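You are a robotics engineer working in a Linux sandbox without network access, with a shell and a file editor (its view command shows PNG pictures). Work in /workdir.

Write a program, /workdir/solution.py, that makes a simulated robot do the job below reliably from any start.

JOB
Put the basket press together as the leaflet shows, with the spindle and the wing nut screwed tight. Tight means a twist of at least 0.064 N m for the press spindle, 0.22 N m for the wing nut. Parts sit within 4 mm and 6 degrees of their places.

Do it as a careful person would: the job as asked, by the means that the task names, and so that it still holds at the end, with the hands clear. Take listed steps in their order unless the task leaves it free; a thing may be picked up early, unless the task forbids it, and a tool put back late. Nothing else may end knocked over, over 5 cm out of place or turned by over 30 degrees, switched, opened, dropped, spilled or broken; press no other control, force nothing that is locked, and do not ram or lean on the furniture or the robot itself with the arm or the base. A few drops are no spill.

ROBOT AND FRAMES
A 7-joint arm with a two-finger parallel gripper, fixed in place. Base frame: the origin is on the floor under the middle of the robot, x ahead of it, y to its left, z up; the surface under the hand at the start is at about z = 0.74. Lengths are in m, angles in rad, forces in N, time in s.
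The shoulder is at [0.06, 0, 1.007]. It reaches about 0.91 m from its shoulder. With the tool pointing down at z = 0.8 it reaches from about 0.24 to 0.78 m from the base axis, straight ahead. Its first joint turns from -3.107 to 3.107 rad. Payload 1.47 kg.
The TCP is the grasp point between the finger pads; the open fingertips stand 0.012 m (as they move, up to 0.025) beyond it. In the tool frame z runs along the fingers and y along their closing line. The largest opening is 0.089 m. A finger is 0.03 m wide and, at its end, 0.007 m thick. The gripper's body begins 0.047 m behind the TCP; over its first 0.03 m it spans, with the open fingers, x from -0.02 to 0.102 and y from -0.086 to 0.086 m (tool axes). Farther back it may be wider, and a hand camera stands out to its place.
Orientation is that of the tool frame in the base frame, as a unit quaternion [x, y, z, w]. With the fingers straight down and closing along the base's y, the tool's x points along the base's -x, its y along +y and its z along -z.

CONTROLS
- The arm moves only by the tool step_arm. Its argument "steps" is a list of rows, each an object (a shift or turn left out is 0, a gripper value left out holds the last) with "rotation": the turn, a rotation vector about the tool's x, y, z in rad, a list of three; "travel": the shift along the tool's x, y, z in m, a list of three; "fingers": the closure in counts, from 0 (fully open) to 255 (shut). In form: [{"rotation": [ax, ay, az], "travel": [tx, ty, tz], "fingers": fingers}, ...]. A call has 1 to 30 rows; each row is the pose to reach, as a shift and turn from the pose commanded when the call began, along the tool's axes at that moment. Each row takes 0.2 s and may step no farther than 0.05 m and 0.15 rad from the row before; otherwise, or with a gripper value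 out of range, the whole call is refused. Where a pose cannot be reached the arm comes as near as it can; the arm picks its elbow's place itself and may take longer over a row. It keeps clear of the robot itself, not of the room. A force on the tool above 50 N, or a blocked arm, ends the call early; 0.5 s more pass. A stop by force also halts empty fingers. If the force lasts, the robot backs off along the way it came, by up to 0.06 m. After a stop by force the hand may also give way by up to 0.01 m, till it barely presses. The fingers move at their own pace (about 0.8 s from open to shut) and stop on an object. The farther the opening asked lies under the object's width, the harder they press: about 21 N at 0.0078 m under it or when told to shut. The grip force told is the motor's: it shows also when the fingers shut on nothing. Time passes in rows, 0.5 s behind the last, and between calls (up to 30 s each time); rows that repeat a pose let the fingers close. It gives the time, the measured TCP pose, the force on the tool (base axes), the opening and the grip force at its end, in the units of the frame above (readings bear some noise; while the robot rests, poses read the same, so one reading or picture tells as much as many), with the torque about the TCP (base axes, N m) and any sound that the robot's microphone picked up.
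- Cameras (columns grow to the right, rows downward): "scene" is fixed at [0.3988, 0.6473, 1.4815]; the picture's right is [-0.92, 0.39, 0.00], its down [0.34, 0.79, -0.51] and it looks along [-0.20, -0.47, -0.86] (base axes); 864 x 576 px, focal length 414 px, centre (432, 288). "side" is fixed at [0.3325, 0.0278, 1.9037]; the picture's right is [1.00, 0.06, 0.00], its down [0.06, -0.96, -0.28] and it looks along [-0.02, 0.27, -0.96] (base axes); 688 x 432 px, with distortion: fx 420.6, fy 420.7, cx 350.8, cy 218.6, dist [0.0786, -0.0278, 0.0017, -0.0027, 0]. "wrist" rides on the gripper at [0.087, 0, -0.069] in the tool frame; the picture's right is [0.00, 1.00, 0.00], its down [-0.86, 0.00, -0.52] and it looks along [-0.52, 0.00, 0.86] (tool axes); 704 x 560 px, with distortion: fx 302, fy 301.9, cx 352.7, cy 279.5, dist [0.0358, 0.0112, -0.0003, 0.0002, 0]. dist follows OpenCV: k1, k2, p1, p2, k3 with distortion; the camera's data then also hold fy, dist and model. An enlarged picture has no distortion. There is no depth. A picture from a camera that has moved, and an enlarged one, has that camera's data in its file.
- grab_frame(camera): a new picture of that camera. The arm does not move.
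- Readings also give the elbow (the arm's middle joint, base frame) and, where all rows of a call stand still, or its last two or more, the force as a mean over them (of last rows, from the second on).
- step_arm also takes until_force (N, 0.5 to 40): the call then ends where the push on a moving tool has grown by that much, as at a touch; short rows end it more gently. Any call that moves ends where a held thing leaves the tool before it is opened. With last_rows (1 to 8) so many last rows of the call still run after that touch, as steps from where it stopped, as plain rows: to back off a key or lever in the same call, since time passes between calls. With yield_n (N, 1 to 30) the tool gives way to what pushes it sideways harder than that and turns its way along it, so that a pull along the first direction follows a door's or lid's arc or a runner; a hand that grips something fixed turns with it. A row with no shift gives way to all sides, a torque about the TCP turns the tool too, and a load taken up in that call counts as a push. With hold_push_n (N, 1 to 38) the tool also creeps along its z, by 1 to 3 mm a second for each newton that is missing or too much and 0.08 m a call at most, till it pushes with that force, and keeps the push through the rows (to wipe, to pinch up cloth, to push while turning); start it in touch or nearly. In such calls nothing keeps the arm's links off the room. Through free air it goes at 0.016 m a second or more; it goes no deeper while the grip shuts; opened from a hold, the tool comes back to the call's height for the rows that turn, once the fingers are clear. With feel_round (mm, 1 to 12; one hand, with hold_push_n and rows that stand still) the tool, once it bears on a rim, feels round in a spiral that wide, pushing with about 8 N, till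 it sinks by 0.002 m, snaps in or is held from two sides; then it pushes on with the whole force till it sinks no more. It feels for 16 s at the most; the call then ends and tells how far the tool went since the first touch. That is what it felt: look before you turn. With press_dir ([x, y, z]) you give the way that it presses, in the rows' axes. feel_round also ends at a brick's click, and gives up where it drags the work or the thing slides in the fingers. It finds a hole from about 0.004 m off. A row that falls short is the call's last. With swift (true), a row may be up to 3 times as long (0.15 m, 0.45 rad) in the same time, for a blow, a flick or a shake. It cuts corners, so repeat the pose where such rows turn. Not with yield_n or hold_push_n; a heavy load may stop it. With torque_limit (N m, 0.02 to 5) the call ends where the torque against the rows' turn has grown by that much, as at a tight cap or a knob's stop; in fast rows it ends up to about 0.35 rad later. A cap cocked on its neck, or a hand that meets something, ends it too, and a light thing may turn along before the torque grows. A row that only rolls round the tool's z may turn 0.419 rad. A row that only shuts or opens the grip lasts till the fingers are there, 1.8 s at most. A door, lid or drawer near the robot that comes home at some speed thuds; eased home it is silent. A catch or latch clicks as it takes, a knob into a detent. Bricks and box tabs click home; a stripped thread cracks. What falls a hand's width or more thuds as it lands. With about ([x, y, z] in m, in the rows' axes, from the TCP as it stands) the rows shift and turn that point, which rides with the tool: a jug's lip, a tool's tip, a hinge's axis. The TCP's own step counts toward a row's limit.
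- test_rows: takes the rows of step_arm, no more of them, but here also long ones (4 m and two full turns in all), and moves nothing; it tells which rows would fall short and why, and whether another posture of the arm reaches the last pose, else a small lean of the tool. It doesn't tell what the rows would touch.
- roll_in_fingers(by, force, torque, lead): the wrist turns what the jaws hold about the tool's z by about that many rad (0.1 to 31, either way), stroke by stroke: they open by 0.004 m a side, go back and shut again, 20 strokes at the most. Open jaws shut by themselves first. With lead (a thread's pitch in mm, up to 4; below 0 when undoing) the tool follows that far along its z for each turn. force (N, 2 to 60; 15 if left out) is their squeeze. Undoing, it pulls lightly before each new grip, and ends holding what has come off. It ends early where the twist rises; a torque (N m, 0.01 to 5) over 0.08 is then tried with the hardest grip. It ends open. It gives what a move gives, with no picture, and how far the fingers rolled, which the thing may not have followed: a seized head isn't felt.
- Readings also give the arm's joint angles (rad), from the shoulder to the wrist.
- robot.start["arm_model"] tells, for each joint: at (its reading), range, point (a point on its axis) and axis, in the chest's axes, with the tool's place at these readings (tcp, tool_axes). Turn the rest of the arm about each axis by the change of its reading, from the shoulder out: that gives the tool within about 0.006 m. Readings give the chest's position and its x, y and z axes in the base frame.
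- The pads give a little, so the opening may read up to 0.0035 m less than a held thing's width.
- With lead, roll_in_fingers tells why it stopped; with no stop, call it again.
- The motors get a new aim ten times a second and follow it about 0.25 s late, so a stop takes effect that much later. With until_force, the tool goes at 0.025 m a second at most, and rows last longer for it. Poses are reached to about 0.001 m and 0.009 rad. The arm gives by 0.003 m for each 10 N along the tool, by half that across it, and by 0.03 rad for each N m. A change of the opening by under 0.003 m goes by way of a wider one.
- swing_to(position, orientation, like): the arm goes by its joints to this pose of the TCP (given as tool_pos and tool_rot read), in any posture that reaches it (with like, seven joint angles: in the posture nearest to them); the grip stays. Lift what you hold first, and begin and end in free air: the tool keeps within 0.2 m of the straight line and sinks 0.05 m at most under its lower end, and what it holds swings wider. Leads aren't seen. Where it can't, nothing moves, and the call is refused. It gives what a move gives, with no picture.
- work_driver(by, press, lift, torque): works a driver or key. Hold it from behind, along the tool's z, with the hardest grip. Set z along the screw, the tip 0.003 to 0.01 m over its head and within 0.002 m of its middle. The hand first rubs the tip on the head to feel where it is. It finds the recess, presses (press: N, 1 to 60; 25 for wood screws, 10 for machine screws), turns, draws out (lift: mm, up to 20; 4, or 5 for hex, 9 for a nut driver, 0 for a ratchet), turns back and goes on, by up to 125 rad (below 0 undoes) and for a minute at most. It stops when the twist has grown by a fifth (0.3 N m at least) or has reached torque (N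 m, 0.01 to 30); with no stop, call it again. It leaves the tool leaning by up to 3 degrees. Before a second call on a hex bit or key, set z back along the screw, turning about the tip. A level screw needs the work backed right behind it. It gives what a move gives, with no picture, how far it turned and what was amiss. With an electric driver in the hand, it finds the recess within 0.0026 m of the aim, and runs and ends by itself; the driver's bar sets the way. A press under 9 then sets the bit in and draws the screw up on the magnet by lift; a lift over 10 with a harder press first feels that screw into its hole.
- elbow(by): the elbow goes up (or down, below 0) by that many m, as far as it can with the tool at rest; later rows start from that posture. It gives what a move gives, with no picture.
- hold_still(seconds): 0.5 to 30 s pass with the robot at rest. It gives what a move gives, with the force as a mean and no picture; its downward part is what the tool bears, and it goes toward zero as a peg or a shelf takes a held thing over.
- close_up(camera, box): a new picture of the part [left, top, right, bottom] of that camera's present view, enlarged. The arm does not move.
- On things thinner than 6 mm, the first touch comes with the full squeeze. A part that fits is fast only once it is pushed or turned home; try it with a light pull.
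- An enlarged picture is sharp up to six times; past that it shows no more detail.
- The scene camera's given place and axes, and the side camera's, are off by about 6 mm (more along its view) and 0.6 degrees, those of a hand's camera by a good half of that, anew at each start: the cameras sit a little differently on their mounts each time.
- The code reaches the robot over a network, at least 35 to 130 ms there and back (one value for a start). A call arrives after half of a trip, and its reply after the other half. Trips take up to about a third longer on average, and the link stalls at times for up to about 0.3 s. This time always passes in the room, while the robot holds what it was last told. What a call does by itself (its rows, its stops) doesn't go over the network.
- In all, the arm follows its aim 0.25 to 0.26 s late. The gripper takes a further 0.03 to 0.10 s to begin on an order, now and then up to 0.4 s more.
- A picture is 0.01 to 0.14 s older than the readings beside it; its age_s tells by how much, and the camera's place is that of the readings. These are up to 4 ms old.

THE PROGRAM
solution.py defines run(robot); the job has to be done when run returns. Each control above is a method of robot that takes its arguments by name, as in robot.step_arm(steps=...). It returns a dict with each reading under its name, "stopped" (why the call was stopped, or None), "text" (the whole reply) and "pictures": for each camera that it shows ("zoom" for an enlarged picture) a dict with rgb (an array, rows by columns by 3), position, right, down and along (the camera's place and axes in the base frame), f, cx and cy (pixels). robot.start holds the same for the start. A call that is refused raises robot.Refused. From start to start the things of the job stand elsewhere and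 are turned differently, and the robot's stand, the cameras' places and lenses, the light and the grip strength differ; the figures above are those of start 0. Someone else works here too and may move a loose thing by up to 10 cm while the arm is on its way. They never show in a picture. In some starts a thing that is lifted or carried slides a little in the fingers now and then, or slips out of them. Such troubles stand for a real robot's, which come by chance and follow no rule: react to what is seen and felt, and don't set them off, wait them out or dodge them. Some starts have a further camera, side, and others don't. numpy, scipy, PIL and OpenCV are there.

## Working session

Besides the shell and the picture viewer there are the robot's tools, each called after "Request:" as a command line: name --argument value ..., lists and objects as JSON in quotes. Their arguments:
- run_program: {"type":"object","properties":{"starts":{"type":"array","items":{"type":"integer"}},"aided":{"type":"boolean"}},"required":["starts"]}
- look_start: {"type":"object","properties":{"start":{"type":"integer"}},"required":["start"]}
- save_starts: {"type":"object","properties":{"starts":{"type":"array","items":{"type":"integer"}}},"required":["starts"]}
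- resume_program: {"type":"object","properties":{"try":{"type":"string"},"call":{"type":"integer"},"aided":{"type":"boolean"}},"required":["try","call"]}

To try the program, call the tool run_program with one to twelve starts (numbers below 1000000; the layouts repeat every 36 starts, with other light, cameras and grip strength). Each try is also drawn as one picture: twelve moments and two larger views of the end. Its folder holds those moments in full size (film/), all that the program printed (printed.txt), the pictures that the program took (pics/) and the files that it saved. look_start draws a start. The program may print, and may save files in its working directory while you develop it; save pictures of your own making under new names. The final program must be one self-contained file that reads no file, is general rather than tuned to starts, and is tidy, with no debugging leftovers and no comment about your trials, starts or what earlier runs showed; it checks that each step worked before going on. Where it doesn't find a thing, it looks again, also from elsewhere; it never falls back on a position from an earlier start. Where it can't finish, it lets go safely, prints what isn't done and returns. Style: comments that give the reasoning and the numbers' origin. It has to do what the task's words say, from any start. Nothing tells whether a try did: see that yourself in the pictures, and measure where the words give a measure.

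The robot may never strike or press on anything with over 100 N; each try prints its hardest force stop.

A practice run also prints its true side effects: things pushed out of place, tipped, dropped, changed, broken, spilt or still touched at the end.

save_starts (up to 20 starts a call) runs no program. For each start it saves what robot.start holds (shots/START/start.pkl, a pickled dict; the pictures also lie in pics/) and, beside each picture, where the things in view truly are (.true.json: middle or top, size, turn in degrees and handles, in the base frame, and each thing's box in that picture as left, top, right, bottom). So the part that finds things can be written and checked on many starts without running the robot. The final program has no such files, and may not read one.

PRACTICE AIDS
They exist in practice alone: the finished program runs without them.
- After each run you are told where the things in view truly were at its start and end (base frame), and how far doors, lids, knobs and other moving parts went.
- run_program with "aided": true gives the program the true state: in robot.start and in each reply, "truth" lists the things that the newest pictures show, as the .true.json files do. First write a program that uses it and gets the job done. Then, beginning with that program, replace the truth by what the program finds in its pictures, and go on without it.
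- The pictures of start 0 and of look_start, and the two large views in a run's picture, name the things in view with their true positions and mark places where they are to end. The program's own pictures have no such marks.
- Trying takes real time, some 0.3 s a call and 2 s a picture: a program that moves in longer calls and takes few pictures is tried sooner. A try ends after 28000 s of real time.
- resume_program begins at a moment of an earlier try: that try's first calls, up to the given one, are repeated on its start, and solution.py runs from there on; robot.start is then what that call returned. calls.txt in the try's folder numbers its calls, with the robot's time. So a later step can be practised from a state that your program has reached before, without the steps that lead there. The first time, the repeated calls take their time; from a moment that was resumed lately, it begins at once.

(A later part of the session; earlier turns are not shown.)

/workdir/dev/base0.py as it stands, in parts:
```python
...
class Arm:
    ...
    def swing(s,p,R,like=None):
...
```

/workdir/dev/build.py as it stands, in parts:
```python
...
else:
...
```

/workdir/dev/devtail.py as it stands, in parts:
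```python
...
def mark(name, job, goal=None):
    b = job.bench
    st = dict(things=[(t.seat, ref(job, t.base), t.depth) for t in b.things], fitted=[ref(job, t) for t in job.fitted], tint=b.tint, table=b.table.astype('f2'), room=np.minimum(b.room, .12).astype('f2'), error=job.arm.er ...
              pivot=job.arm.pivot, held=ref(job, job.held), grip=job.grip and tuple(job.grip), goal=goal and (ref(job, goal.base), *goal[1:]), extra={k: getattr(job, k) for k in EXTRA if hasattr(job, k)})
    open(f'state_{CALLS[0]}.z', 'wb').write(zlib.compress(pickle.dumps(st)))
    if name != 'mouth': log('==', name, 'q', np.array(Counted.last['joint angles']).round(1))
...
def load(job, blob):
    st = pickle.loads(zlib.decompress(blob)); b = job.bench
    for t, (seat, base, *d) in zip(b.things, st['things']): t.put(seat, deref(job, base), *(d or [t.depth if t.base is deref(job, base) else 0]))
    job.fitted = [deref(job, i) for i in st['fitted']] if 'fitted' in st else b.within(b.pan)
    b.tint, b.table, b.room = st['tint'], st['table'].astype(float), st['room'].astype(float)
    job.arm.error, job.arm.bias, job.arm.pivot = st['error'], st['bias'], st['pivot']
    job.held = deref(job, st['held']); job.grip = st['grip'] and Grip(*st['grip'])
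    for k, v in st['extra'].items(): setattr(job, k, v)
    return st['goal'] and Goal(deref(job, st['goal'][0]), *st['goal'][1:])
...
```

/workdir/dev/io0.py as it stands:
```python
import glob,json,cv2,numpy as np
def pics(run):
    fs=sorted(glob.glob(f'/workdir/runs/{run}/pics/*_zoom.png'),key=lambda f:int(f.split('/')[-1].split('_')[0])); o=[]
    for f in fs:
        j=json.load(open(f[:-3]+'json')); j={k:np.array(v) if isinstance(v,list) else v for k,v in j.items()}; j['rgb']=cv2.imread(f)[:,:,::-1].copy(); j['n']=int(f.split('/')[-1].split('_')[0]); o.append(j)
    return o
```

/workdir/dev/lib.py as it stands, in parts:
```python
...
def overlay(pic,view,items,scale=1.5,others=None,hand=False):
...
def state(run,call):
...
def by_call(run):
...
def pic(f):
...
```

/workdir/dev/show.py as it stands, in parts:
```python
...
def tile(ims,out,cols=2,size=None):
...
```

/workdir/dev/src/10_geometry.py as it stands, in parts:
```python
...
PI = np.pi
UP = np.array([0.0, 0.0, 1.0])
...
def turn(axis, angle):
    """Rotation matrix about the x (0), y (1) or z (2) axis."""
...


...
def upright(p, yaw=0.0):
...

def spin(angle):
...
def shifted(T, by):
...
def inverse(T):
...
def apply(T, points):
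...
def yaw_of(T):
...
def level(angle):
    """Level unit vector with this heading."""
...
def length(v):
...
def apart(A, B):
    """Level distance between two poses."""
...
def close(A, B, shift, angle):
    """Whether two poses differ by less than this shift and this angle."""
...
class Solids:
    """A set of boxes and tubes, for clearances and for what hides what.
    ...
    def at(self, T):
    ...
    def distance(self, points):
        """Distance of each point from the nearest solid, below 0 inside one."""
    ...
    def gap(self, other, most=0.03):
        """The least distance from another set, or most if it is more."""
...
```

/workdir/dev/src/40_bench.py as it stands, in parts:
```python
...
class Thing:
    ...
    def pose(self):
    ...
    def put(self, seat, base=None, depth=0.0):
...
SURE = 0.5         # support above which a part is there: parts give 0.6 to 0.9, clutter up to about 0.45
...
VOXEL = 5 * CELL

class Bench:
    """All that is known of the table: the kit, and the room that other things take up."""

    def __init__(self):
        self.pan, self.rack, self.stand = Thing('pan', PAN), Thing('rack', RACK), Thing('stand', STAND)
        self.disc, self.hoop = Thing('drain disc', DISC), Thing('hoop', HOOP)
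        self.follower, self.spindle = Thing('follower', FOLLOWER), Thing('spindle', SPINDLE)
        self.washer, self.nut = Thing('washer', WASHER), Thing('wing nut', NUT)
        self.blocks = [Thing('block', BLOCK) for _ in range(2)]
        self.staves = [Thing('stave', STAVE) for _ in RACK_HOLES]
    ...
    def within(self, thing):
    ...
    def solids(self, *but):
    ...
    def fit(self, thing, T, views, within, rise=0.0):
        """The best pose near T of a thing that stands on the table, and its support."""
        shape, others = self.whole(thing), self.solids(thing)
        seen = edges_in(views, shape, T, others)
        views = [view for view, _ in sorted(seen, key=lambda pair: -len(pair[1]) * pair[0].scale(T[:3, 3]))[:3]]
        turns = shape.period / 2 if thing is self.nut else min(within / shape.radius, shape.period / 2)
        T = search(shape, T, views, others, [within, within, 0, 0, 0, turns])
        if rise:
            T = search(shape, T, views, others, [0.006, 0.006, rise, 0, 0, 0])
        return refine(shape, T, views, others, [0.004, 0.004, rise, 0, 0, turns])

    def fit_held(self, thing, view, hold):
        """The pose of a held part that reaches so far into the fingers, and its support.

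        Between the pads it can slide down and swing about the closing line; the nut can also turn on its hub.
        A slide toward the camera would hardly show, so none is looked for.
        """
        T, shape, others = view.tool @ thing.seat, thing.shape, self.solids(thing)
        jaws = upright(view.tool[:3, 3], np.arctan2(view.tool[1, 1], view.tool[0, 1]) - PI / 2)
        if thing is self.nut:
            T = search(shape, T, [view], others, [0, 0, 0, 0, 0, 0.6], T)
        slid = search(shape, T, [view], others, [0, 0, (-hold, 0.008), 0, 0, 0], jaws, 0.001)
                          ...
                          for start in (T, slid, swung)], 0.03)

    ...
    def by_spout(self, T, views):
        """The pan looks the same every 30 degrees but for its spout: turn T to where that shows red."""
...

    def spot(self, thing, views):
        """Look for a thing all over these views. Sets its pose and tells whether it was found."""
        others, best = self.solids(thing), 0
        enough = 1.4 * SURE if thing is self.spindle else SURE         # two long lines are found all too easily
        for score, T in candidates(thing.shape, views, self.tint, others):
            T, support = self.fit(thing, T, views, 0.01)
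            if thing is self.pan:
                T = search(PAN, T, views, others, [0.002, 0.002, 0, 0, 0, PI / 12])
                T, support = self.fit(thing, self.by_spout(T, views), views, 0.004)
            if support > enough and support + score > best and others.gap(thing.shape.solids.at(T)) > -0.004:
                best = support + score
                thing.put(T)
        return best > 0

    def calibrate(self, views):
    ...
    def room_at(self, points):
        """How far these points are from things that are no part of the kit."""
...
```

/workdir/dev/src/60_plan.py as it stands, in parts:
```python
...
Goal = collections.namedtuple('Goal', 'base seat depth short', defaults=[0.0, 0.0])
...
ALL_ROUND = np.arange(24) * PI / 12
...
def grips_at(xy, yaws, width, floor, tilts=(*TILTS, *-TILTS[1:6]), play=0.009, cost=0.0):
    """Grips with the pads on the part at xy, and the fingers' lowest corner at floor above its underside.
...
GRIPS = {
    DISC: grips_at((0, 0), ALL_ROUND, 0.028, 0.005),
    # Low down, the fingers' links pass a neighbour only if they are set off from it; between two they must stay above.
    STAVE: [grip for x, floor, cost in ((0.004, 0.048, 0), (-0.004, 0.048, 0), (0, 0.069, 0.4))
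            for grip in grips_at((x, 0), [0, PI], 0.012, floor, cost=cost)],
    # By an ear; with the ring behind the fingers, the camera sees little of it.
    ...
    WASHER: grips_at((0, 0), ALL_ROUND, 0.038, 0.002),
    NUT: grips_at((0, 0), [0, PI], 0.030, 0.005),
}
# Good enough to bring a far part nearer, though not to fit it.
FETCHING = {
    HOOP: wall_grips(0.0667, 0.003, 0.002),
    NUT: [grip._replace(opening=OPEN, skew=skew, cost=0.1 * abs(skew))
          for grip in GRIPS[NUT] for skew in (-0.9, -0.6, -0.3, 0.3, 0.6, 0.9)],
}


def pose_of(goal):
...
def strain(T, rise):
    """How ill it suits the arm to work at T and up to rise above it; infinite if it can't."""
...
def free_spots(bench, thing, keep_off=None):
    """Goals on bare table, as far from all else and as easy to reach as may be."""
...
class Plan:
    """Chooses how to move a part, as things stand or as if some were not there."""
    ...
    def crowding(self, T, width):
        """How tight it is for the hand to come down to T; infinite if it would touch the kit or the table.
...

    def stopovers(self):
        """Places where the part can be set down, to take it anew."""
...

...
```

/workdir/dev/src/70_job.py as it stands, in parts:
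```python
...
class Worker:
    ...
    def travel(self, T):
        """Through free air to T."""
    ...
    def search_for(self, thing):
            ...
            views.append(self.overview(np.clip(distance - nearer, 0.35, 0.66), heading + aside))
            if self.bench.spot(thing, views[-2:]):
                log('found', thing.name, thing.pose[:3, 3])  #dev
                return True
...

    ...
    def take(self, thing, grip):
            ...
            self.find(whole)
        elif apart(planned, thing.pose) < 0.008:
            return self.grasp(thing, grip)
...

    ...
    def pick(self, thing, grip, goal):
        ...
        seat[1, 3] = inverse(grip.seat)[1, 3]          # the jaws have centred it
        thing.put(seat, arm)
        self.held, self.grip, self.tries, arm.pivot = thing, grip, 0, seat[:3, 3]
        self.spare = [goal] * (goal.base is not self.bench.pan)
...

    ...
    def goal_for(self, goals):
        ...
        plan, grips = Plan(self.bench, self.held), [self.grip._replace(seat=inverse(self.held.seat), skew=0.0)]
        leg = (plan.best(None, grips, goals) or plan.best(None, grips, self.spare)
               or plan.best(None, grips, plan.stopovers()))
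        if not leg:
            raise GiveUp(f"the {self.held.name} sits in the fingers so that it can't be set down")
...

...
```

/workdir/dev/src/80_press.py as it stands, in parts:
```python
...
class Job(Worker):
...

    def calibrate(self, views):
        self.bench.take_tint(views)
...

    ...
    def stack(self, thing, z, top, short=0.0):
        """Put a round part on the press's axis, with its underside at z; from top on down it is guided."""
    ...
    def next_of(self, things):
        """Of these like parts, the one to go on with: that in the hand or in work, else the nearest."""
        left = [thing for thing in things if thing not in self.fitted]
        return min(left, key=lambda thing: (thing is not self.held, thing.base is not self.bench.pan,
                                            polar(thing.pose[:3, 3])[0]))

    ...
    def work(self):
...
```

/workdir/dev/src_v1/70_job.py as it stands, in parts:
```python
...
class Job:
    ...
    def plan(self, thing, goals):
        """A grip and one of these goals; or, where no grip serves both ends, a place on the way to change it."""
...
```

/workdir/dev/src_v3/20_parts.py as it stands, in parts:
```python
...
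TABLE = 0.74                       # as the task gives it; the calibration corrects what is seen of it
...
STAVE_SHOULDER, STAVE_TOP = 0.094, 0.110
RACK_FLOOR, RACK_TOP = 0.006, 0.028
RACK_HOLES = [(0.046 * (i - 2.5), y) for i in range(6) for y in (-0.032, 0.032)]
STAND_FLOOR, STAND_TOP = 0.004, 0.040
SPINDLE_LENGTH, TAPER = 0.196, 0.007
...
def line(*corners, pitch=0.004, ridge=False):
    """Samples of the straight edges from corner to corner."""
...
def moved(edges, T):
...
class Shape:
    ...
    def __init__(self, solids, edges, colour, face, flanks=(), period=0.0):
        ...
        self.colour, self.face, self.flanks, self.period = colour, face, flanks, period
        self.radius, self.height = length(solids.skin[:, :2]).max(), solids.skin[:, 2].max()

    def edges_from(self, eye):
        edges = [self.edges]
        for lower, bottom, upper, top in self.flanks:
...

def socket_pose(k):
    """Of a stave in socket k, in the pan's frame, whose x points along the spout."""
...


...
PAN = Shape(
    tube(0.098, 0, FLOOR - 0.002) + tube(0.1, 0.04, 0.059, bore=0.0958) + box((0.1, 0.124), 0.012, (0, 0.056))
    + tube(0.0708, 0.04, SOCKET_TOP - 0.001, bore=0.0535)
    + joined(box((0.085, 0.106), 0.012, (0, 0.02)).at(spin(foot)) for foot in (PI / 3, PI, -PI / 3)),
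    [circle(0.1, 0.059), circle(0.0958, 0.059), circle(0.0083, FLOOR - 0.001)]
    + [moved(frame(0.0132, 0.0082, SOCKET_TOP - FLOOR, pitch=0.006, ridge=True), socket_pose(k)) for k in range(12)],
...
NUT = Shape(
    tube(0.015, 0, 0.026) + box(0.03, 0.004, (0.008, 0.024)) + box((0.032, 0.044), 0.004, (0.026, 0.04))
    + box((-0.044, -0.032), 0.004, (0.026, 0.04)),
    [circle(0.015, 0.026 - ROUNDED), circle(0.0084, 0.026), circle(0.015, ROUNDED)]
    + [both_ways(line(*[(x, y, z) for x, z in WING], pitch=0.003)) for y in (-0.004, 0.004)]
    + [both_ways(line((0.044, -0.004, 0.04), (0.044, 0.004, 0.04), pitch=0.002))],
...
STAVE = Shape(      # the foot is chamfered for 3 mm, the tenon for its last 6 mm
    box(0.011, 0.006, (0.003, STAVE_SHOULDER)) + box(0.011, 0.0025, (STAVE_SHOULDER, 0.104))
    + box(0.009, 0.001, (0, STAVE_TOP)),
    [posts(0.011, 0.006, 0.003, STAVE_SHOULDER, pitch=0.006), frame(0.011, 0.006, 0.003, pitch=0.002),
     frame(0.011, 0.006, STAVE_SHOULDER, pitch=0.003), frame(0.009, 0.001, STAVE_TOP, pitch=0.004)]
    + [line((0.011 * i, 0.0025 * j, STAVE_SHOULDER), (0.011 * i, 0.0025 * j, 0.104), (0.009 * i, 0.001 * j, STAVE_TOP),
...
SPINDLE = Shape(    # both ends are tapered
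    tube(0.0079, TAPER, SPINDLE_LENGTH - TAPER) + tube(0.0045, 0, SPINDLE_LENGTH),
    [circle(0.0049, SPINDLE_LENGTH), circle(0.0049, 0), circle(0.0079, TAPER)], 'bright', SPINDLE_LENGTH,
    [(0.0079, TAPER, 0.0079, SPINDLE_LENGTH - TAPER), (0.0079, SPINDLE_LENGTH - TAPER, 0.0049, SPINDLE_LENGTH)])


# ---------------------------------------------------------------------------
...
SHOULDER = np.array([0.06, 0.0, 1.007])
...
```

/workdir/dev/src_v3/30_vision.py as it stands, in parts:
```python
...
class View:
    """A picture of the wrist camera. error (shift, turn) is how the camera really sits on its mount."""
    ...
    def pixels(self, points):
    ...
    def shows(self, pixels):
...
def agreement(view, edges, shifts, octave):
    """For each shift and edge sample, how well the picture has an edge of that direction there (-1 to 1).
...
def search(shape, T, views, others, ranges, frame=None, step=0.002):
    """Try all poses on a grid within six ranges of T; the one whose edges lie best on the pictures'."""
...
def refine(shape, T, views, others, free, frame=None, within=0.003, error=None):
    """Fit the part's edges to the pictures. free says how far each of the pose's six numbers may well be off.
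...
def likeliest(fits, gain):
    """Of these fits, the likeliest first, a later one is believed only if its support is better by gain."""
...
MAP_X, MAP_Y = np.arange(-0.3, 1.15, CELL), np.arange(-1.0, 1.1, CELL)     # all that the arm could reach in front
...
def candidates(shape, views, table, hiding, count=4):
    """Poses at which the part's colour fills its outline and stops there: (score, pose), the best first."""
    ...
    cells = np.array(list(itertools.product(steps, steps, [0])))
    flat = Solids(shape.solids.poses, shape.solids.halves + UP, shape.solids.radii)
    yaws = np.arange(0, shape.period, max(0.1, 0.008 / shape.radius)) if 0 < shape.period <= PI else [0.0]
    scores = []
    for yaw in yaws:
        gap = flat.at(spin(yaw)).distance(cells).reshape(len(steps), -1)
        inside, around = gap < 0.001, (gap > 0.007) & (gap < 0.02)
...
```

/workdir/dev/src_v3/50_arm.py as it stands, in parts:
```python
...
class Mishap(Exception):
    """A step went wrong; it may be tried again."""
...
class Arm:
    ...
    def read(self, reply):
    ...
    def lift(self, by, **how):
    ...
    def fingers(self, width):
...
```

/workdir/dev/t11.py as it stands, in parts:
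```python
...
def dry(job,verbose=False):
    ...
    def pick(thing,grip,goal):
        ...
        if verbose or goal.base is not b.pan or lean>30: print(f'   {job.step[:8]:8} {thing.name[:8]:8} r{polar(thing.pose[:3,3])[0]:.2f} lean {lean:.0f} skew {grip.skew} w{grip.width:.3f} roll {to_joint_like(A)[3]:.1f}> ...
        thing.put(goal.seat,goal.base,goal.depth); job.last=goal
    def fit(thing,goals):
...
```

```bash
cd /workdir/dev; cat show.py; python3 - <<'E'
from lib import *
fs=['295_scene','296_zoom','299_zoom','301_zoom','303_zoom','305_zoom']
tile([cv2.resize(cv2.imread(f'/workdir/runs/021_start71/pics/{f}.png'),(704,560)) for f in fs],'a.jpg',3,0.8)
E
grep -h -A4 "MISHAP.*left the tool" ../runs/021_*/log.txt | cut -c1-200;  grep -h -B2 "!!.*left the tool" ../runs/021_*/log.txt | cut -c1-200
```

```text
import sys,pickle,cv2,numpy as np
def tile(ims,out,cols=2,size=None):
    h=max(i.shape[0] for i in ims); w=max(i.shape[1] for i in ims)
    ims=[cv2.copyMakeBorder(i,0,h-i.shape[0],0,w-i.shape[1],0) for i in ims]
    while len(ims)%cols: ims.append(np.zeros_like(ims[0]))
    im=np.vstack([np.hstack(ims[i:i+cols]) for i in range(0,len(ims),cols)])
    if size: im=cv2.resize(im,None,fx=size,fy=size,interpolation=cv2.INTER_AREA)
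    cv2.imwrite(out,im)
if __name__=='__main__':
    d,out,cols=sys.argv[1:4]; ims=[]
    for n in sys.argv[4:]:
        im=pickle.load(open(f'{d}/{n}.pkl','rb'))['pic']['rgb'][:,:,::-1].copy(); cv2.putText(im,n,(5,20),0,.6,(0,255,255),2); ims.append(im)
    tile(ims,out,int(cols))
[393 776] MISHAP the upper block stopped in row 12: the held thing left the tool 40.40 [0.683 0.192 0.908] [0.0, 1.6, 1.4]
[393 776] == mishap q [ 0.2  0.7  0.2  1.2 -0.1  1.2 -0.2]
[398 780] found block [0.709 0.117 0.74 ]
[398 780] == step the upper block q [ 0.2  0.2  0.2  1.5 -0.1  0.9  0. ]
[398 780] take block [0.709 0.117 0.74 ] pick [0.659 0.178 0.765 0.084 0.    0.    0.   ] place [ 0.629  0.608  0.93   0.413  0.     0.    -0.   ] pan
--
[364 726] MISHAP the upper block stopped in row 19: the held thing left the tool 40.50 [0.483 0.357 0.974] [-0.4, 0.1, 2.0]
[364 726] == mishap q [ 0.4  0.3  0.4  1.7 -0.1  1.2 -0. ]
[369 731] found block [0.56  0.314 0.74 ]
[369 731] == step the upper block q [ 0.3 -0.1  0.3  1.9  0.1  0.9 -0. ]
[369 731] take block [0.56  0.314 0.74 ] pick [ 0.59   0.561  0.765 -0.038  0.     0.    -0.   ] place [0.509 0.888 0.93  0.165 0.    0.    0.   ] pan
--
[140 246] MISHAP stave 6 stopped in row 11: the held thing left the tool 0.20 [0.49  0.135 0.994] [1.0, -3.9, -0.4]
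[140 246] == mishap q [ 0.2 -0.1  0.1  2.   0.   1.2  0.3]
[151 258] found stave [0.447 0.203 0.74 ]
[151 258] == step stave 6 q [ 0.6 -0.9  0.2  2.4  0.3  1.1 -0.3]
[151 258] take stave [0.447 0.203 0.74 ] pick [ 0.435  0.488  0.837 -0.686  0.    -0.244  0.   ] place [ 0.474  0.1    0.882  0.224  0.    -0.244  0.   ] pan
--
[408 767] MISHAP the washer stopped in row 9: the held thing left the tool 25.30 [ 0.599 -0.004  0.956] [-0.3, 1.2, 1.7]
[408 767] == mishap q [-0.3  0.2  0.3  1.8 -0.1  1.1  0. ]
[413 770] found washer [ 0.616 -0.001  0.74 ]
[413 770] == step the washer q [-0.3 -0.2  0.3  1.9  0.1  0.9 -0.1]
[413 770] take washer [ 0.616 -0.001  0.74 ] pick [ 0.558 -0.006  0.769 -0.779  0.     0.244 -0.   ] place [ 0.471  0.232  0.956  0.094 -0.     0.244  0.   ] pan
[391 772] gripped 51.70 [-0.364  0.067  0.149] [-0.4, -0.1, 0.1] 24.90
[392 773] way 0.78 0.83 0.83 0.86 0.94 0.98 1.03 1.03
[393 776] !! step_arm ['stopped in row 12: the held thing left the tool; the commanded pose is now the measured one']
--
[362 721] gripped 51.50 [-0.082  0.671 -0.335] [0.1, -0.4, 1.0] 27.70
[363 722] way 0.78 0.83 0.83 0.83 0.83 0.90 0.96 1.03 1.03
[364 726] !! step_arm ['heard: thud', 'stopped in row 19: the held thing left the tool; the commanded pose is now the measured one']
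--
[138 241] gripped 11.90 [ 0.122 -0.655 -0.423] [0.6, 0.7, 0.7] 28.00
[139 243] way 0.85 0.88 0.91 0.97 0.99 0.99 1.00
[140 246] !! step_arm ['heard: thud', 'stopped in row 11: the held thing left the tool; the commanded pose is now the measured one']
--
[406 763] gripped 37.60 [ 0.132 -0.471 -0.176] [0.1, 0.6, 0.0] 27.80
[407 764] way 0.78 0.96 1.02 1.03
[408 767] !! step_arm ['stopped in row 9: the held thing left the tool; the commanded pose is now the measured one']
--
[256 452] MISHAP stave 12 the stave doesn't sit in the fingers as it was taken 0.00 [ 0.476 -0.199  1.024] [0.0, 0.1, 0.6]
[256 452] == mishap q [-0.9 -0.1  0.4  1.9  0.   1.3 -1.5]
[259 453] !! step_arm ['stopped in row 1: the held thing left the tool; the commanded pose is now the measured one']
```

View /workdir/dev/a.jpg

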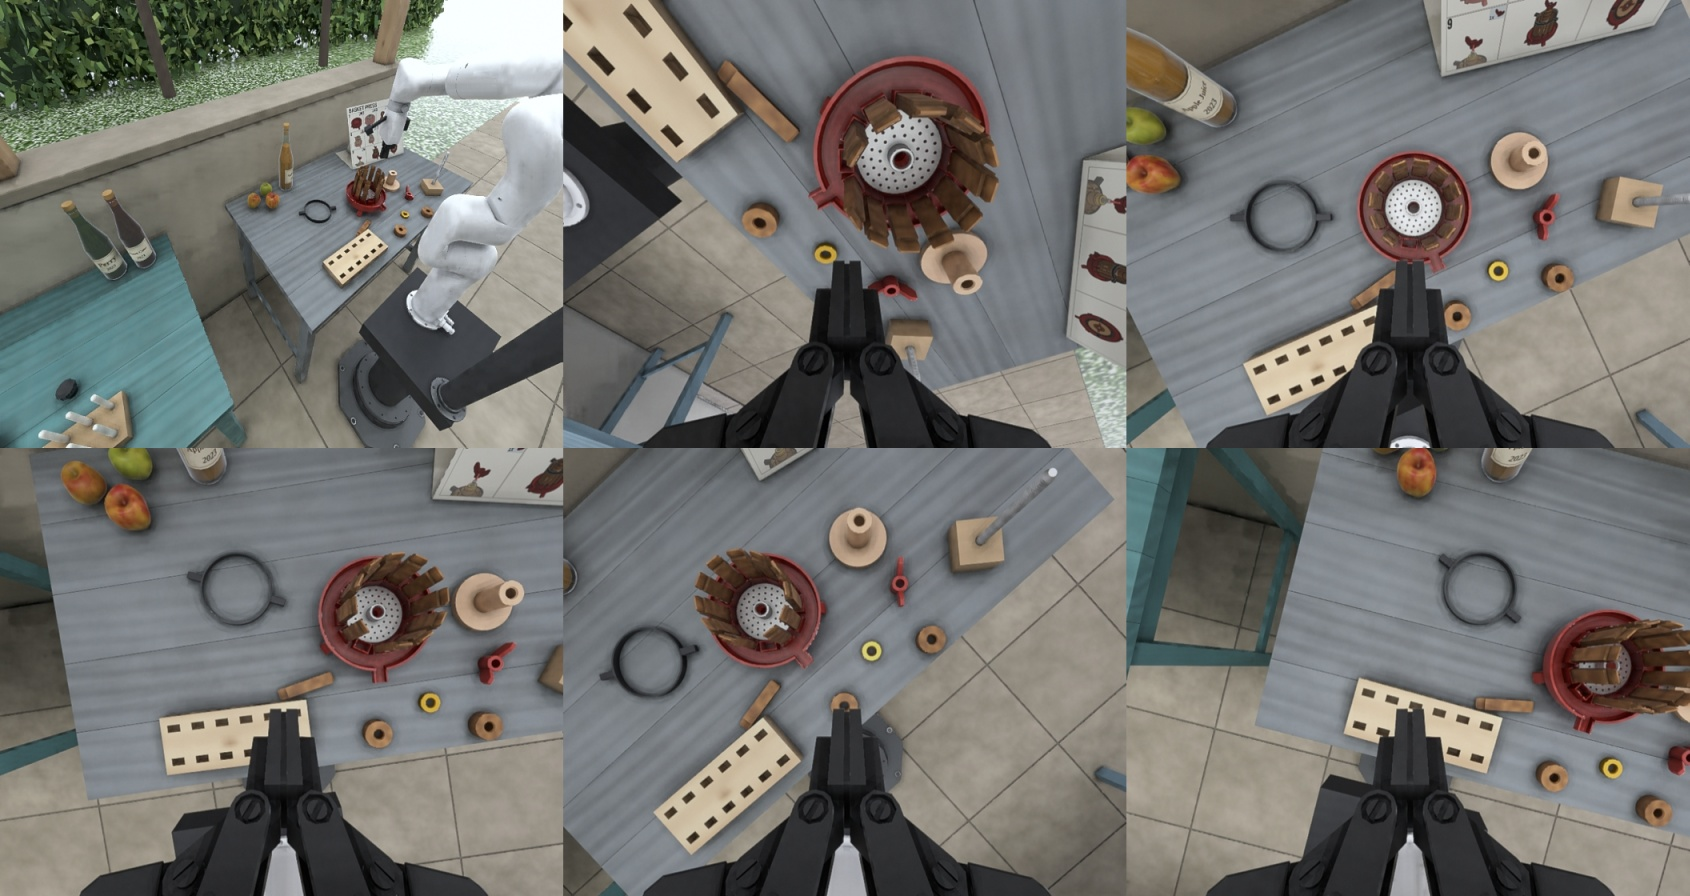

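```bash
cd /workdir/dev; cp -r src src_v4; cat > ed.py <<'E'
def sub(f,a,b):
    s=open('/workdir/dev/src/'+f).read(); assert s.count(a)==1,(f,a,s.count(a)); open('/workdir/dev/src/'+f,'w').write(s.replace(a,b))
E
python3 - <<'E'
from ed import sub
sub('20_parts.py',"""        self.radius, self.height = length(solids.skin[:, :2]).max(), solids.skin[:, 2].max()
""","""        self.radius, self.height = length(solids.skin[:, :2]).max(), solids.skin[:, 2].max()
        self.outline = Solids(solids.poses, solids.halves + UP, solids.radii)      # as it is seen from above, at z = 0
        self.standing, self.rest = self, np.eye(4)
""")
sub('20_parts.py',"def socket_pose(k):",'''class Fallen(Shape):
    """A long part that lies along x with its foot ahead, turned by roll about its length.

    rest is the frame of the standing part in this one.
    """

    def __init__(self, standing, roll, width, height):
        rest = pose((standing.height / 2, 0, height / 2), turn(1, -PI / 2) @ turn(2, roll))
        super().__init__(standing.solids.at(rest), [moved(standing.edges, rest)], standing.colour, height, period=PI)
        self.outline = self.solids.at(pose(-height / 2 * UP))
        self.standing, self.rest, self.width = standing, rest, width

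    def edges_from(self, eye):
        return moved(self.standing.edges_from(apply(inverse(self.rest), eye)), self.rest)


def socket_pose(k):''')
sub('20_parts.py',"""(0.0079, SPINDLE_LENGTH - TAPER, 0.0049, SPINDLE_LENGTH)])
""","""(0.0079, SPINDLE_LENGTH - TAPER, 0.0049, SPINDLE_LENGTH)])
FALLEN = [Fallen(STAVE, PI / 2, 0.022, 0.012), Fallen(STAVE, 0, 0.012, 0.022), Fallen(SPINDLE, 0, 0.016, 0.016)]
""")
sub('30_vision.py',"    flat = Solids(shape.solids.poses, shape.solids.halves + UP, shape.solids.radii)\n","")
sub('30_vision.py',"gap = flat.at(spin(yaw))","gap = shape.outline.at(spin(yaw))")
sub('40_bench.py',"""        T = search(shape, T, views, others, [within, within, 0, 0, 0, turns])
        if rise:
            T = search(shape, T, views, others, [0.006, 0.006, rise, 0, 0, 0])
        return refine(shape, T, views, others, [0.004, 0.004, rise, 0, 0, turns])
""","""        fits = []
        for start in [T, T @ spin(PI)] if shape.standing is STAVE and thing.shape in FALLEN else [T]:     # which end is the foot?
            start = search(shape, start, views, others, [within, within, 0, 0, 0, turns])
            if rise:
                start = search(shape, start, views, others, [0.006, 0.006, rise, 0, 0, 0])
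            fits.append(refine(shape, start, views, others, [0.004, 0.004, rise, 0, 0, turns]))
        log('ends', *[f[1] for f in fits]) if len(fits) > 1 else None  #dev
        return likeliest(fits, 0.01)
""")
sub('40_bench.py',"""        others, best = self.solids(thing), 0
        enough = 1.4 * SURE if thing is self.spindle else SURE         # two long lines are found all too easily
        for score, T in candidates(thing.shape, views, self.tint, others):
            T, support = self.fit(thing, T, views, 0.01)
            if thing is self.pan:
                T = search(PAN, T, views, others, [0.002, 0.002, 0, 0, 0, PI / 12])
                T, support = self.fit(thing, self.by_spout(T, views), views, 0.004)
            if support > enough and support + score > best and others.gap(thing.shape.solids.at(T)) > -0.004:
                best = support + score
                thing.put(T)
        return best > 0
""","""        others, standing, found = self.solids(thing), thing.shape.standing, []
        enough = 1.4 * SURE if thing is self.spindle else SURE         # two long lines are found all too easily
        before = thing.shape
        for shape in [standing, *(fallen for fallen in FALLEN if fallen.standing is standing)]:
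            thing.shape = shape
            for score, T in candidates(shape, views, self.tint, others):
                T, support = self.fit(thing, T, views, 0.01)
                if thing is self.pan:
                    T = search(PAN, T, views, others, [0.002, 0.002, 0, 0, 0, PI / 12])
                    T, support = self.fit(thing, self.by_spout(T, views), views, 0.004)
                log('cand', round(shape.height, 3), score, support, T[:2, 3], yaw_of(T)) if standing in (STAVE, SPINDLE) else None  #dev
                if support > enough and others.gap(shape.solids.at(T)) > -0.004:
                    found.append((support + score, shape, T))
        thing.shape = before
        if found:
            _, thing.shape, T = max(found, key=lambda one: one[0])
            thing.put(T)
        return bool(found)
""")
sub('60_plan.py',"""    NUT: grips_at((0, 0), [0, PI], 0.030, 0.005),
}
# Good enough to bring a far part nearer, though not to fit it.
FETCHING = {
""","""    NUT: grips_at((0, 0), [0, PI], 0.030, 0.005),
    # Aslant, so that the hand leans as far the other way once the part stands; near the middle, so that it doesn't swing.
    **{shape: [grip for x in (0, -0.015) for yaw, tilts in ((0, [0.65, 0.78, 0.9]), (PI, [-0.49]))
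               for grip in grips_at((x, 0), [yaw], shape.width, 0.002, tilts, play=0.007)] for shape in FALLEN},
}
# Good enough to bring a part to a better place, though not to fit it.
FETCHING = {
    **{shape: [grip for x in (0, -0.02, 0.02, -0.04, 0.04)
               for grip in grips_at((x, 0), [0, PI], shape.width, 0.002, play=0.005, cost=10 * abs(x))] for shape in FALLEN},
""")
s=open('src/60_plan.py').read()
i=s.index('    def stopovers(self):')
s=s[:i]+'''    def holders(self):
        """The free places in the stand or the rack for a part of this kind."""
        bench, shape = self.bench, self.thing.shape
        if shape.standing is SPINDLE:
            goals = [Goal(bench.stand, upright(STAND_FLOOR * UP, yaw), STAND_TOP - STAND_FLOOR) for yaw in ALL_ROUND]
        else:
            holes = [upright((*hole, RACK_FLOOR), yaw) for hole in RACK_HOLES for yaw in (0, PI)]
            goals = [Goal(bench.rack, hole, RACK_TOP - RACK_FLOOR) for hole in holes
                     if all(apart(hole, other.seat) > 0.01 for other in bench.within(bench.rack))]
        return [goal._replace(seat=goal.seat @ inverse(shape.rest)) for goal in goals]

    def stopovers(self):
        """Places where the part can be set down, to take it anew."""
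        return self.holders() if self.thing.shape in (STAVE, SPINDLE) else free_spots(self.bench, self.thing)

    def first_leg(self, goals):
        """A grip and one of these goals; or, where no grip serves both ends, a place on the way to change it."""
        thing, grips = self.thing, GRIPS[self.thing.shape]
        start = Goal(thing.base, thing.seat, thing.depth)
        if thing.shape in FALLEN:          # it is stood up in its holder first
            goals = self.holders()
        return self.best(start, grips, goals) or self.best(
            start, grips + FETCHING.get(thing.shape, []), self.stopovers(), lambda stop: self.best(stop, grips, goals))
'''
open('src/60_plan.py','w').write(s)
sub('70_job.py',"""        thing.put(seat, arm)
        self.held, self.grip""","""        if goal.base:                                  # a fallen part that is to be stood up counts as standing from now on
            rest, thing.shape = thing.shape.rest, thing.shape.standing
            seat, grip, goal = seat @ rest, grip._replace(seat=inverse(rest) @ grip.seat), goal._replace(seat=goal.seat @ rest)
        thing.put(seat, arm)
        self.held, self.grip""")
sub('70_job.py',"""        leg = (plan.best(None, grips, goals) or plan.best(None, grips, self.spare)
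               or plan.best(None, grips, plan.stopovers()))
""","""        leg = plan.best(None, grips, self.spare or goals) or plan.best(None, grips, plan.stopovers())
""")
sub('70_job.py',"elif apart(planned, thing.pose) < 0.008:","elif close(planned, thing.pose, 0.008, 0.3):")
sub('70_job.py',"""            if self.bench.spot(thing, views[-2:]):""","""            # In one view, a stave that stands looks much like one that lies.
            if len(views) > (thing in self.bench.staves) and self.bench.spot(thing, views[-2:]):""")
sub('70_job.py',"log('found', thing.name, thing.pose[:3, 3])","log('found', thing.name, thing.pose[:3, 3], yaw_of(thing.pose), round(thing.shape.height, 3))")
E
sed -i 's/things=\[(t.seat, ref(job, t.base), t.depth) for t in b.things\],/things=[(t.seat, ref(job, t.base), t.depth) for t in b.things], fallen={i: FALLEN.index(t.shape) for i, t in enumerate(b.things) if t.shape in FALLEN},/; s/^    b.tint, b.table, b.room = st/    for i, k in st.get("fallen", {}).items(): b.things[i].shape = FALLEN[k]\n    b.tint, b.table, b.room = st/' devtail.py
cat > t27.py <<'E'
from t11 import *
def log(*a): print('   ',*[np.round(x,3) if not isinstance(x,str) else x for x in a])
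import lib; lib.log=log
job,_=state('021_start71',256); b=job.bench; st=job.held; job.held=None
st.put(upright((*st.pose[:2,3],TABLE))) if False else st.put(upright((.476,-.199,TABLE)))
m=by_call('021_start71')
V={c:View(pic(m[c]),0,job.arm.error) for c in (258,261,263,265,267,269)}
ims=[]
for cs in [(261,263),(263,265),(265,267),(258,)]:
    t0=time.time(); ok=b.spot(st,[V[c] for c in cs]); print(cs,ok,st.shape.height,st.pose[:3,3],np.degrees(yaw_of(st.pose)),time.time()-t0)
    c=cs[-1]; im=overlay(pic(m[c]),V[c],[(st.shape,st.pose)],3,b.solids(st)); u=(V[c].pixels(st.pose[:3,3])*3).astype(int); ims.append(im[max(0,u[1]-200):u[1]+200,max(0,u[0]-200):u[0]+200])
tile(ims,'a.jpg',4)
job.done=15; dry(job,True)
E
python3 t27.py 2>&1 | head -120
```

```text
    cand 0.11 0.827 0.217 [ 0.426 -0.109] 1.529
    cand 0.11 0.769 0.186 [ 0.419 -0.094] 1.68
    cand 0.11 0.744 0.21 [0.812 0.196] 0.89
    cand 0.11 0.723 0.301 [0.79  0.235] 0.785
    ends 0.669 0.663
    cand 0.012 0.744 0.669 [ 0.415 -0.094] 1.759
    ends 0.11 0.162
    cand 0.012 0.466 0.162 [0.865 0.283] -1.377
    ends 0.099 0.054
    cand 0.012 0.392 0.099 [0.817 0.179] 2.554
    ends 0.266 0.417
    cand 0.012 0.239 0.417 [ 0.428 -0.162] -1.379
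    ends 0.473 0.45
    cand 0.022 0.944 0.473 [ 0.42  -0.092] 1.807
    ends 0.236 0.165
    cand 0.022 0.497 0.236 [0.867 0.251] 1.605
    ends 0.055 0.034
    cand 0.022 0.454 0.055 [0.804 0.17 ] 2.433
    ends 0.259 0.29
    cand 0.022 0.302 0.29 [ 0.434 -0.151] -1.413
(261, 263) True 0.012000000000000025 [ 0.415 -0.094  0.74 ] 100.76356294900394 2.0630829334259033
    cand 0.11 0.765 0.212 [0.729 0.168] 0.484
    cand 0.11 0.744 0.208 [0.813 0.197] 0.904
    cand 0.11 0.723 0.345 [0.788 0.231] 0.456
    cand 0.11 0.609 0.264 [0.766 0.131] 1.134
    ends 0.66 0.68
    cand 0.012 0.755 0.68 [ 0.415 -0.095] -1.384
    ends 0.138 0.157
    cand 0.012 0.458 0.157 [0.864 0.286] -1.392
    ends 0.174 0.191
    cand 0.012 0.449 0.191 [0.832 0.226] -2.731
    ends 0.268 0.39
    cand 0.012 0.25 0.39 [ 0.426 -0.154] -1.406
    ends 0.314 0.355
    cand 0.022 0.956 0.355 [ 0.413 -0.096] -1.242
    ends 0.084 0.031
    cand 0.022 0.537 0.084 [0.814 0.177] 2.556
    ends 0.196 0.168
    cand 0.022 0.492 0.196 [0.867 0.248] 1.551
    ends 0.252 0.205
    cand 0.022 0.292 0.252 [ 0.398 -0.031] 1.514
(263, 265) True 0.012000000000000025 [ 0.415 -0.095  0.74 ] -79.31582216527165 1.932525873184204
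    cand 0.11 0.786 0.043 [0.728 0.182] 1.481
    cand 0.11 0.781 0.161 [ 0.413 -0.164] 2.529
    cand 0.11 0.655 0.15 [0.752 0.142] 0.61
    cand 0.11 0.606 0.243 [0.759 0.191] -0.727
    ends 0.657 0.735
    cand 0.012 0.783 0.735 [ 0.416 -0.095] -1.389
    ends 0.125 0.105
    cand 0.012 0.482 0.125 [0.798 0.176] 2.388
    ends 0.351 0.448
    cand 0.012 0.25 0.448 [ 0.426 -0.151] -1.406
    ends 0.461 0.374
    cand 0.012 0.241 0.461 [ 0.407 -0.043] 1.743
    ends 0.341 0.313
    cand 0.022 0.942 0.341 [ 0.416 -0.093] 1.899
    ends 0.225 0.068
    cand 0.022 0.577 0.225 [0.804 0.168] 2.385
    ends 0.329 0.296
    cand 0.022 0.314 0.329 [ 0.399 -0.027] 1.399
    ends 0.232 0.325
    cand 0.022 0.247 0.325 [ 0.42  -0.159] -1.327
(265, 267) True 0.012000000000000025 [ 0.416 -0.095  0.74 ] -79.56212494496756 1.6445205211639404
    cand 0.11 0.878 0.157 [ 0.446 -0.133] 1.758
    cand 0.11 0.824 0.073 [ 0.441 -0.086] 1.685
    cand 0.11 0.731 0.075 [ 0.454 -0.09 ] 1.837
    cand 0.11 0.268 0.131 [ 0.679 -0.505] 2.034
    ends 0.643 0.625
    cand 0.012 0.857 0.643 [ 0.415 -0.094] 1.748
    ends 0.293 0.367
    cand 0.012 0.298 0.367 [ 0.427 -0.152] -1.35
    ends 0.459 0.255
    cand 0.012 0.24 0.459 [ 0.4   -0.019] 1.744
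    ends 0.424 0.529
    cand 0.022 0.961 0.529 [ 0.422 -0.097] -1.494
    ends 0.138 0.169
    cand 0.022 0.283 0.169 [ 0.431 -0.155] -1.544
    ends 0.234 0.262
    cand 0.022 0.278 0.262 [ 0.404 -0.041] -1.296
(258,) True 0.012000000000000025 [ 0.415 -0.094  0.74 ] 100.12756992736492 1.2095386981964111
   stave 12 stave    r0.37 lean 0 skew 0.0 w0.022 roll 2.1>0.0 crowd 0.07 0.00 FERRY [0.51 0.5 ] t 0.8
   stave 12 stave    r0.51 lean 37 skew 0.0 w0.022 roll 0.0>0.0 crowd 0.00 0.00 FERRY [ 0.31 -0.06] t 0.0
   stave 12 stave    r0.31 lean 38 skew 0.0 w0.022 roll 0.0>0.0 crowd 0.00 0.00 FERRY [ 0.24 -0.07] t 0.0
   stave 12 stave    r0.24 lean 38 skew 0.0 w0.022 roll 0.0>0.0 crowd 0.00 0.00 FERRY [ 0.31 -0.06] t 0.0
   stave 12 stave    r0.31 lean 38 skew 0.0 w0.022 roll 0.0>0.0 crowd 0.00 0.00 FERRY [ 0.24 -0.07] t 0.0
   stave 12 stave    r0.24 lean 38 skew 0.0 w0.022 roll 0.0>0.0 crowd 0.00 0.00 FERRY [ 0.31 -0.06] t 0.0
  LOOP stave 12
```

View /workdir/dev/a.jpg

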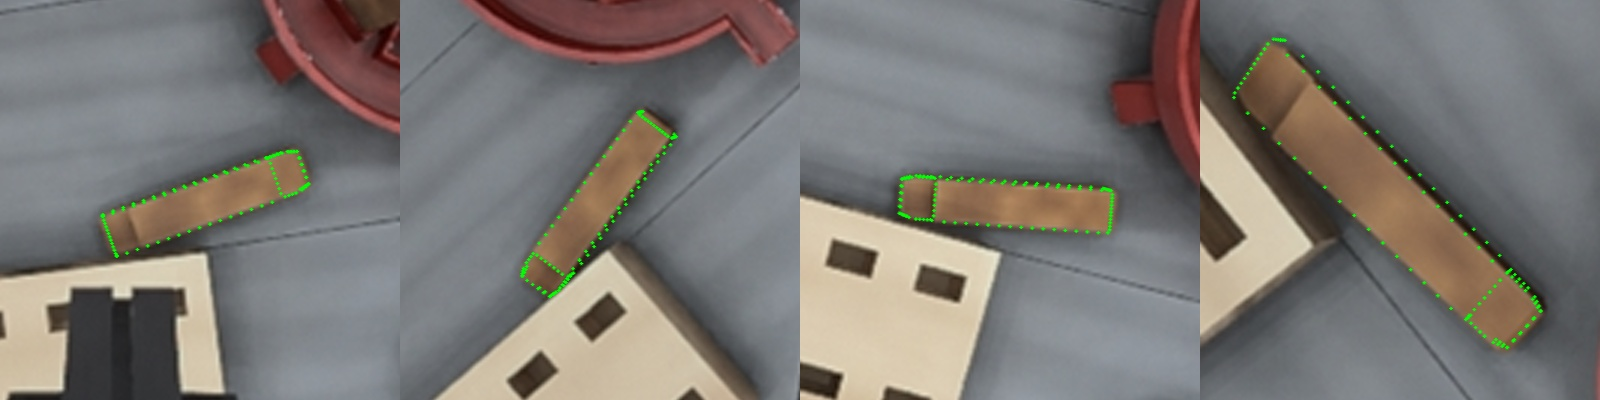

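```bash
cd /workdir/dev; python3 - <<'E'
from ed import sub
s=open('src/40_bench.py').read()
i=s.index("        fits = []\n        for start in [T, T @ spin(PI)]"); j=s.index("    def fit_held(")
s=s[:i]+'''        T = search(shape, T, views, others, [within, within, 0, 0, 0, turns])
        if rise:
            T = search(shape, T, views, others, [0.006, 0.006, rise, 0, 0, 0])
        free = [0.004, 0.004, rise, 0, 0, turns]
        if shape.standing is STAVE and thing.shape in FALLEN:
            T = by_shoulder(shape, refine(shape, T, views, others, free)[0], views)
        return refine(shape, T, views, others, free)

'''+s[j:]
s=s.replace('''class Bench:
''','''def by_shoulder(shape, T, views):
    """A fallen stave looks alike from both ends but for its shoulder: turn T to where that shows."""
    edges = shape.edges
    marks = edges[(edges[:, 2] > shape.height - 0.001) & (abs(edges[:, 0] + 0.044) < 0.0055)]
    shifts = np.outer(np.linspace(-0.002, 0.002, 9), T[:3, 0])
    ends = [T, T @ spin(PI)]
    scores = [sum(agreement(view, moved(marks, end), shifts, 0).sum(1) for view in views).max() for end in ends]
    log('ends', len(marks), len(views), *scores)  #dev
    return ends[np.argmax(scores)]


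class Bench:
''')
open('src/40_bench.py','w').write(s)
sub('40_bench.py',"found.append((support + score, shape, T))","found.append((support + score * (1 if standing.height < STAVE_TOP else 0.2), shape, T))")
E
sed -i "s/        thing.put(goal.seat,goal.base,goal.depth); job.last=goal/        if goal.base: goal=goal._replace(seat=goal.seat@thing.shape.rest); thing.shape=thing.shape.standing\n        thing.put(goal.seat,goal.base,goal.depth); job.last=goal/" t11.py; python3 t27.py 2>&1 | grep -B1 "0.012 0.[78]\|True\|stave" | head -60
```

```text
    ends 7 2 -2.44 5.718
    cand 0.012 0.744 0.663 [ 0.415 -0.095] -1.385
--
    cand 0.022 0.302 0.255 [ 0.431 -0.148] 1.781
(261, 263) True 0.012000000000000025 [ 0.415 -0.095  0.74 ] -79.37473964001416 1.9866282939910889
--
    ends 7 2 -3.792 4.94
    cand 0.012 0.755 0.679 [ 0.415 -0.095] -1.384
--
    cand 0.022 0.292 0.218 [ 0.398 -0.031] 1.503
(263, 265) True 0.012000000000000025 [ 0.415 -0.095  0.74 ] -79.30559425124717 1.4234108924865723
--
    ends 7 2 -3.852 6.469
    cand 0.012 0.783 0.735 [ 0.416 -0.095] -1.388
--
    cand 0.022 0.247 0.225 [ 0.422 -0.164] -1.506
(265, 267) True 0.012000000000000025 [ 0.416 -0.095  0.74 ] -79.52724328463779 1.4889295101165771
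--
    ends 7 1 -0.998 5.171
    cand 0.012 0.857 0.623 [ 0.416 -0.095] -1.38
--
    cand 0.022 0.278 0.25 [ 0.407 -0.034] -1.389
(258,) True 0.012000000000000025 [ 0.416 -0.095  0.74 ] -79.09302974070818 1.1141667366027832
   stave 12 stave    r0.37 lean 0 skew 0.0 w0.022 roll 2.1>0.0 crowd 0.09 0.00 FERRY [0.51 0.5 ] t 0.6
   stave 12 stave    r0.51 lean 28 skew 0.0 w0.022 roll 0.0>-0.5 crowd 0.00 0.00 FERRY [0.36 0.48] t 0.0
   stave 12 stave    r0.36 lean 0 skew 0.0 w0.012 roll 1.1>1.4 crowd 0.00 0.28  t 0.4
```

```bash
cd /workdir/dev; python3 - <<'E'
from ed import sub
s=open('src/40_bench.py').read()
i=s.index("    def spot(self, thing, views):"); j=s.index("    def calibrate(")
s=s[:i]+'''    def best_match(self, thing, views):
        """The likeliest pose of a thing all over these views and its support; None and 0 if nothing will do."""
        others, best, most = self.solids(thing), (None, 0), 0
        enough = 1.4 * SURE if thing is self.spindle else SURE         # two long lines are found all too easily
        for score, T in candidates(thing.shape, views, self.tint, others):
            T, support = self.fit(thing, T, views, 0.01)
            if thing is self.pan:
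                T = search(PAN, T, views, others, [0.002, 0.002, 0, 0, 0, PI / 12])
                T, support = self.fit(thing, self.by_spout(T, views), views, 0.004)
            log('cand', round(thing.shape.height, 3), score, support, T[:2, 3], yaw_of(T)) if thing.shape.standing in (STAVE, SPINDLE) and support > 0.35 else None  #dev
            if support > enough and support + score > most and others.gap(thing.shape.solids.at(T)) > -0.004:
                best, most = (T, support), support + score
        return best

    def spot(self, thing, views):
        """Look for a thing on the table, standing or fallen. Sets its shape and pose and tells whether it was found."""
        before, standing, matches = thing.shape, thing.shape.standing, {}
        for shape in [standing, *(fallen for fallen in FALLEN if fallen.standing is standing)]:
            thing.shape = shape
            matches[shape] = self.best_match(thing, views)
        shape = max(matches, key=lambda shape: matches[shape][1])
        T, support = matches[shape]
        thing.shape = shape if support else before
        if support:
            thing.put(T)
        return support > 0

'''+s[j:]
open('src/40_bench.py','w').write(s)
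sub('80_press.py','''        """Of these like parts, the one to go on with: that in the hand or in work, else the nearest."""''',
'''        """Of these like parts, the one to go on with: that in the hand or in work, else the nearest.

        A fallen stave waits till the rack has room for the hand to stand it up.
        """''')
sub('80_press.py',"""thing.base is not self.bench.pan,
                                            polar""","""thing.base is not self.bench.pan,
                                            thing.shape in FALLEN, polar""")
E
cat > x3.py <<'E'

def experiment(job, goal):
    rng = np.random.default_rng(int(abs(job.arm.pose[:3, 3]).sum() * 1e5))
    b, arm, orig = job.bench, job.arm, job.set_down
    victims = [b.staves[k] for k in rng.choice(12, 2, replace=False)] + [b.spindle]
    def set_down(goals):
        thing = job.held
        if thing in victims:
            victims.remove(thing)
            kit = b.solids(thing)
            cells = np.stack(np.meshgrid(MAP_X[::5], MAP_Y[::5], [TABLE], indexing='ij'), -1)[b.table > 0.1, 0]
            reach = length(cells[:, :2] - SHOULDER[:2])
            cells = cells[(reach > 0.3) & (reach < 0.74) & (length(cells - b.pan.pose[:3, 3]) < 0.4)]
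            for _ in range(600):
                c = cells[rng.integers(len(cells))]; a = rng.uniform(-PI, PI); L = thing.shape.height
                pts = c + np.linspace(-0.01, L + 0.01, 12)[:, None] * level(a) + 0.01 * UP
                if min(kit.distance(pts).min(), b.room_at(pts).min()) < 0.03: continue
                if min(b.table[int((p[0] - MAP_X[0]) / VOXEL), int((p[1] - MAP_Y[0]) / VOXEL)] for p in pts) < 0.03: continue
                P = pose(c + 0.012 * UP, turn(2, a) @ turn(1, 0.6 if thing is not b.spindle else 0.9) @ turn(2, rng.choice([0, 1, 1, 2, 3, 3] if thing is not b.spindle else [0, 2]) * PI / 2))
                T = P @ inverse(thing.seat)
                if strain(T, 0.05) < np.inf and Plan(b, thing).crowding(T, 0.06) < 0.3: break
            else:
                log('NO DROP'); return orig(goals)
            job.travel(shifted(T, 0.04 * UP)); arm.line(T)
            log('DROP', thing.name, c, a)
            arm.fingers(0.06); arm.lift(0.1); arm.fingers(0)
            raise Mishap('dropped on purpose')
        return orig(goals)
    job.set_down = set_down
    job.work()
E
python3 build.py dev x=x3.py; cat last.sh
```

```text
1952 lines
d=$(ls -d /workdir/runs/* | tail -1); echo $d; cat $d/printed.txt | cut -c1-${1:-300}
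```

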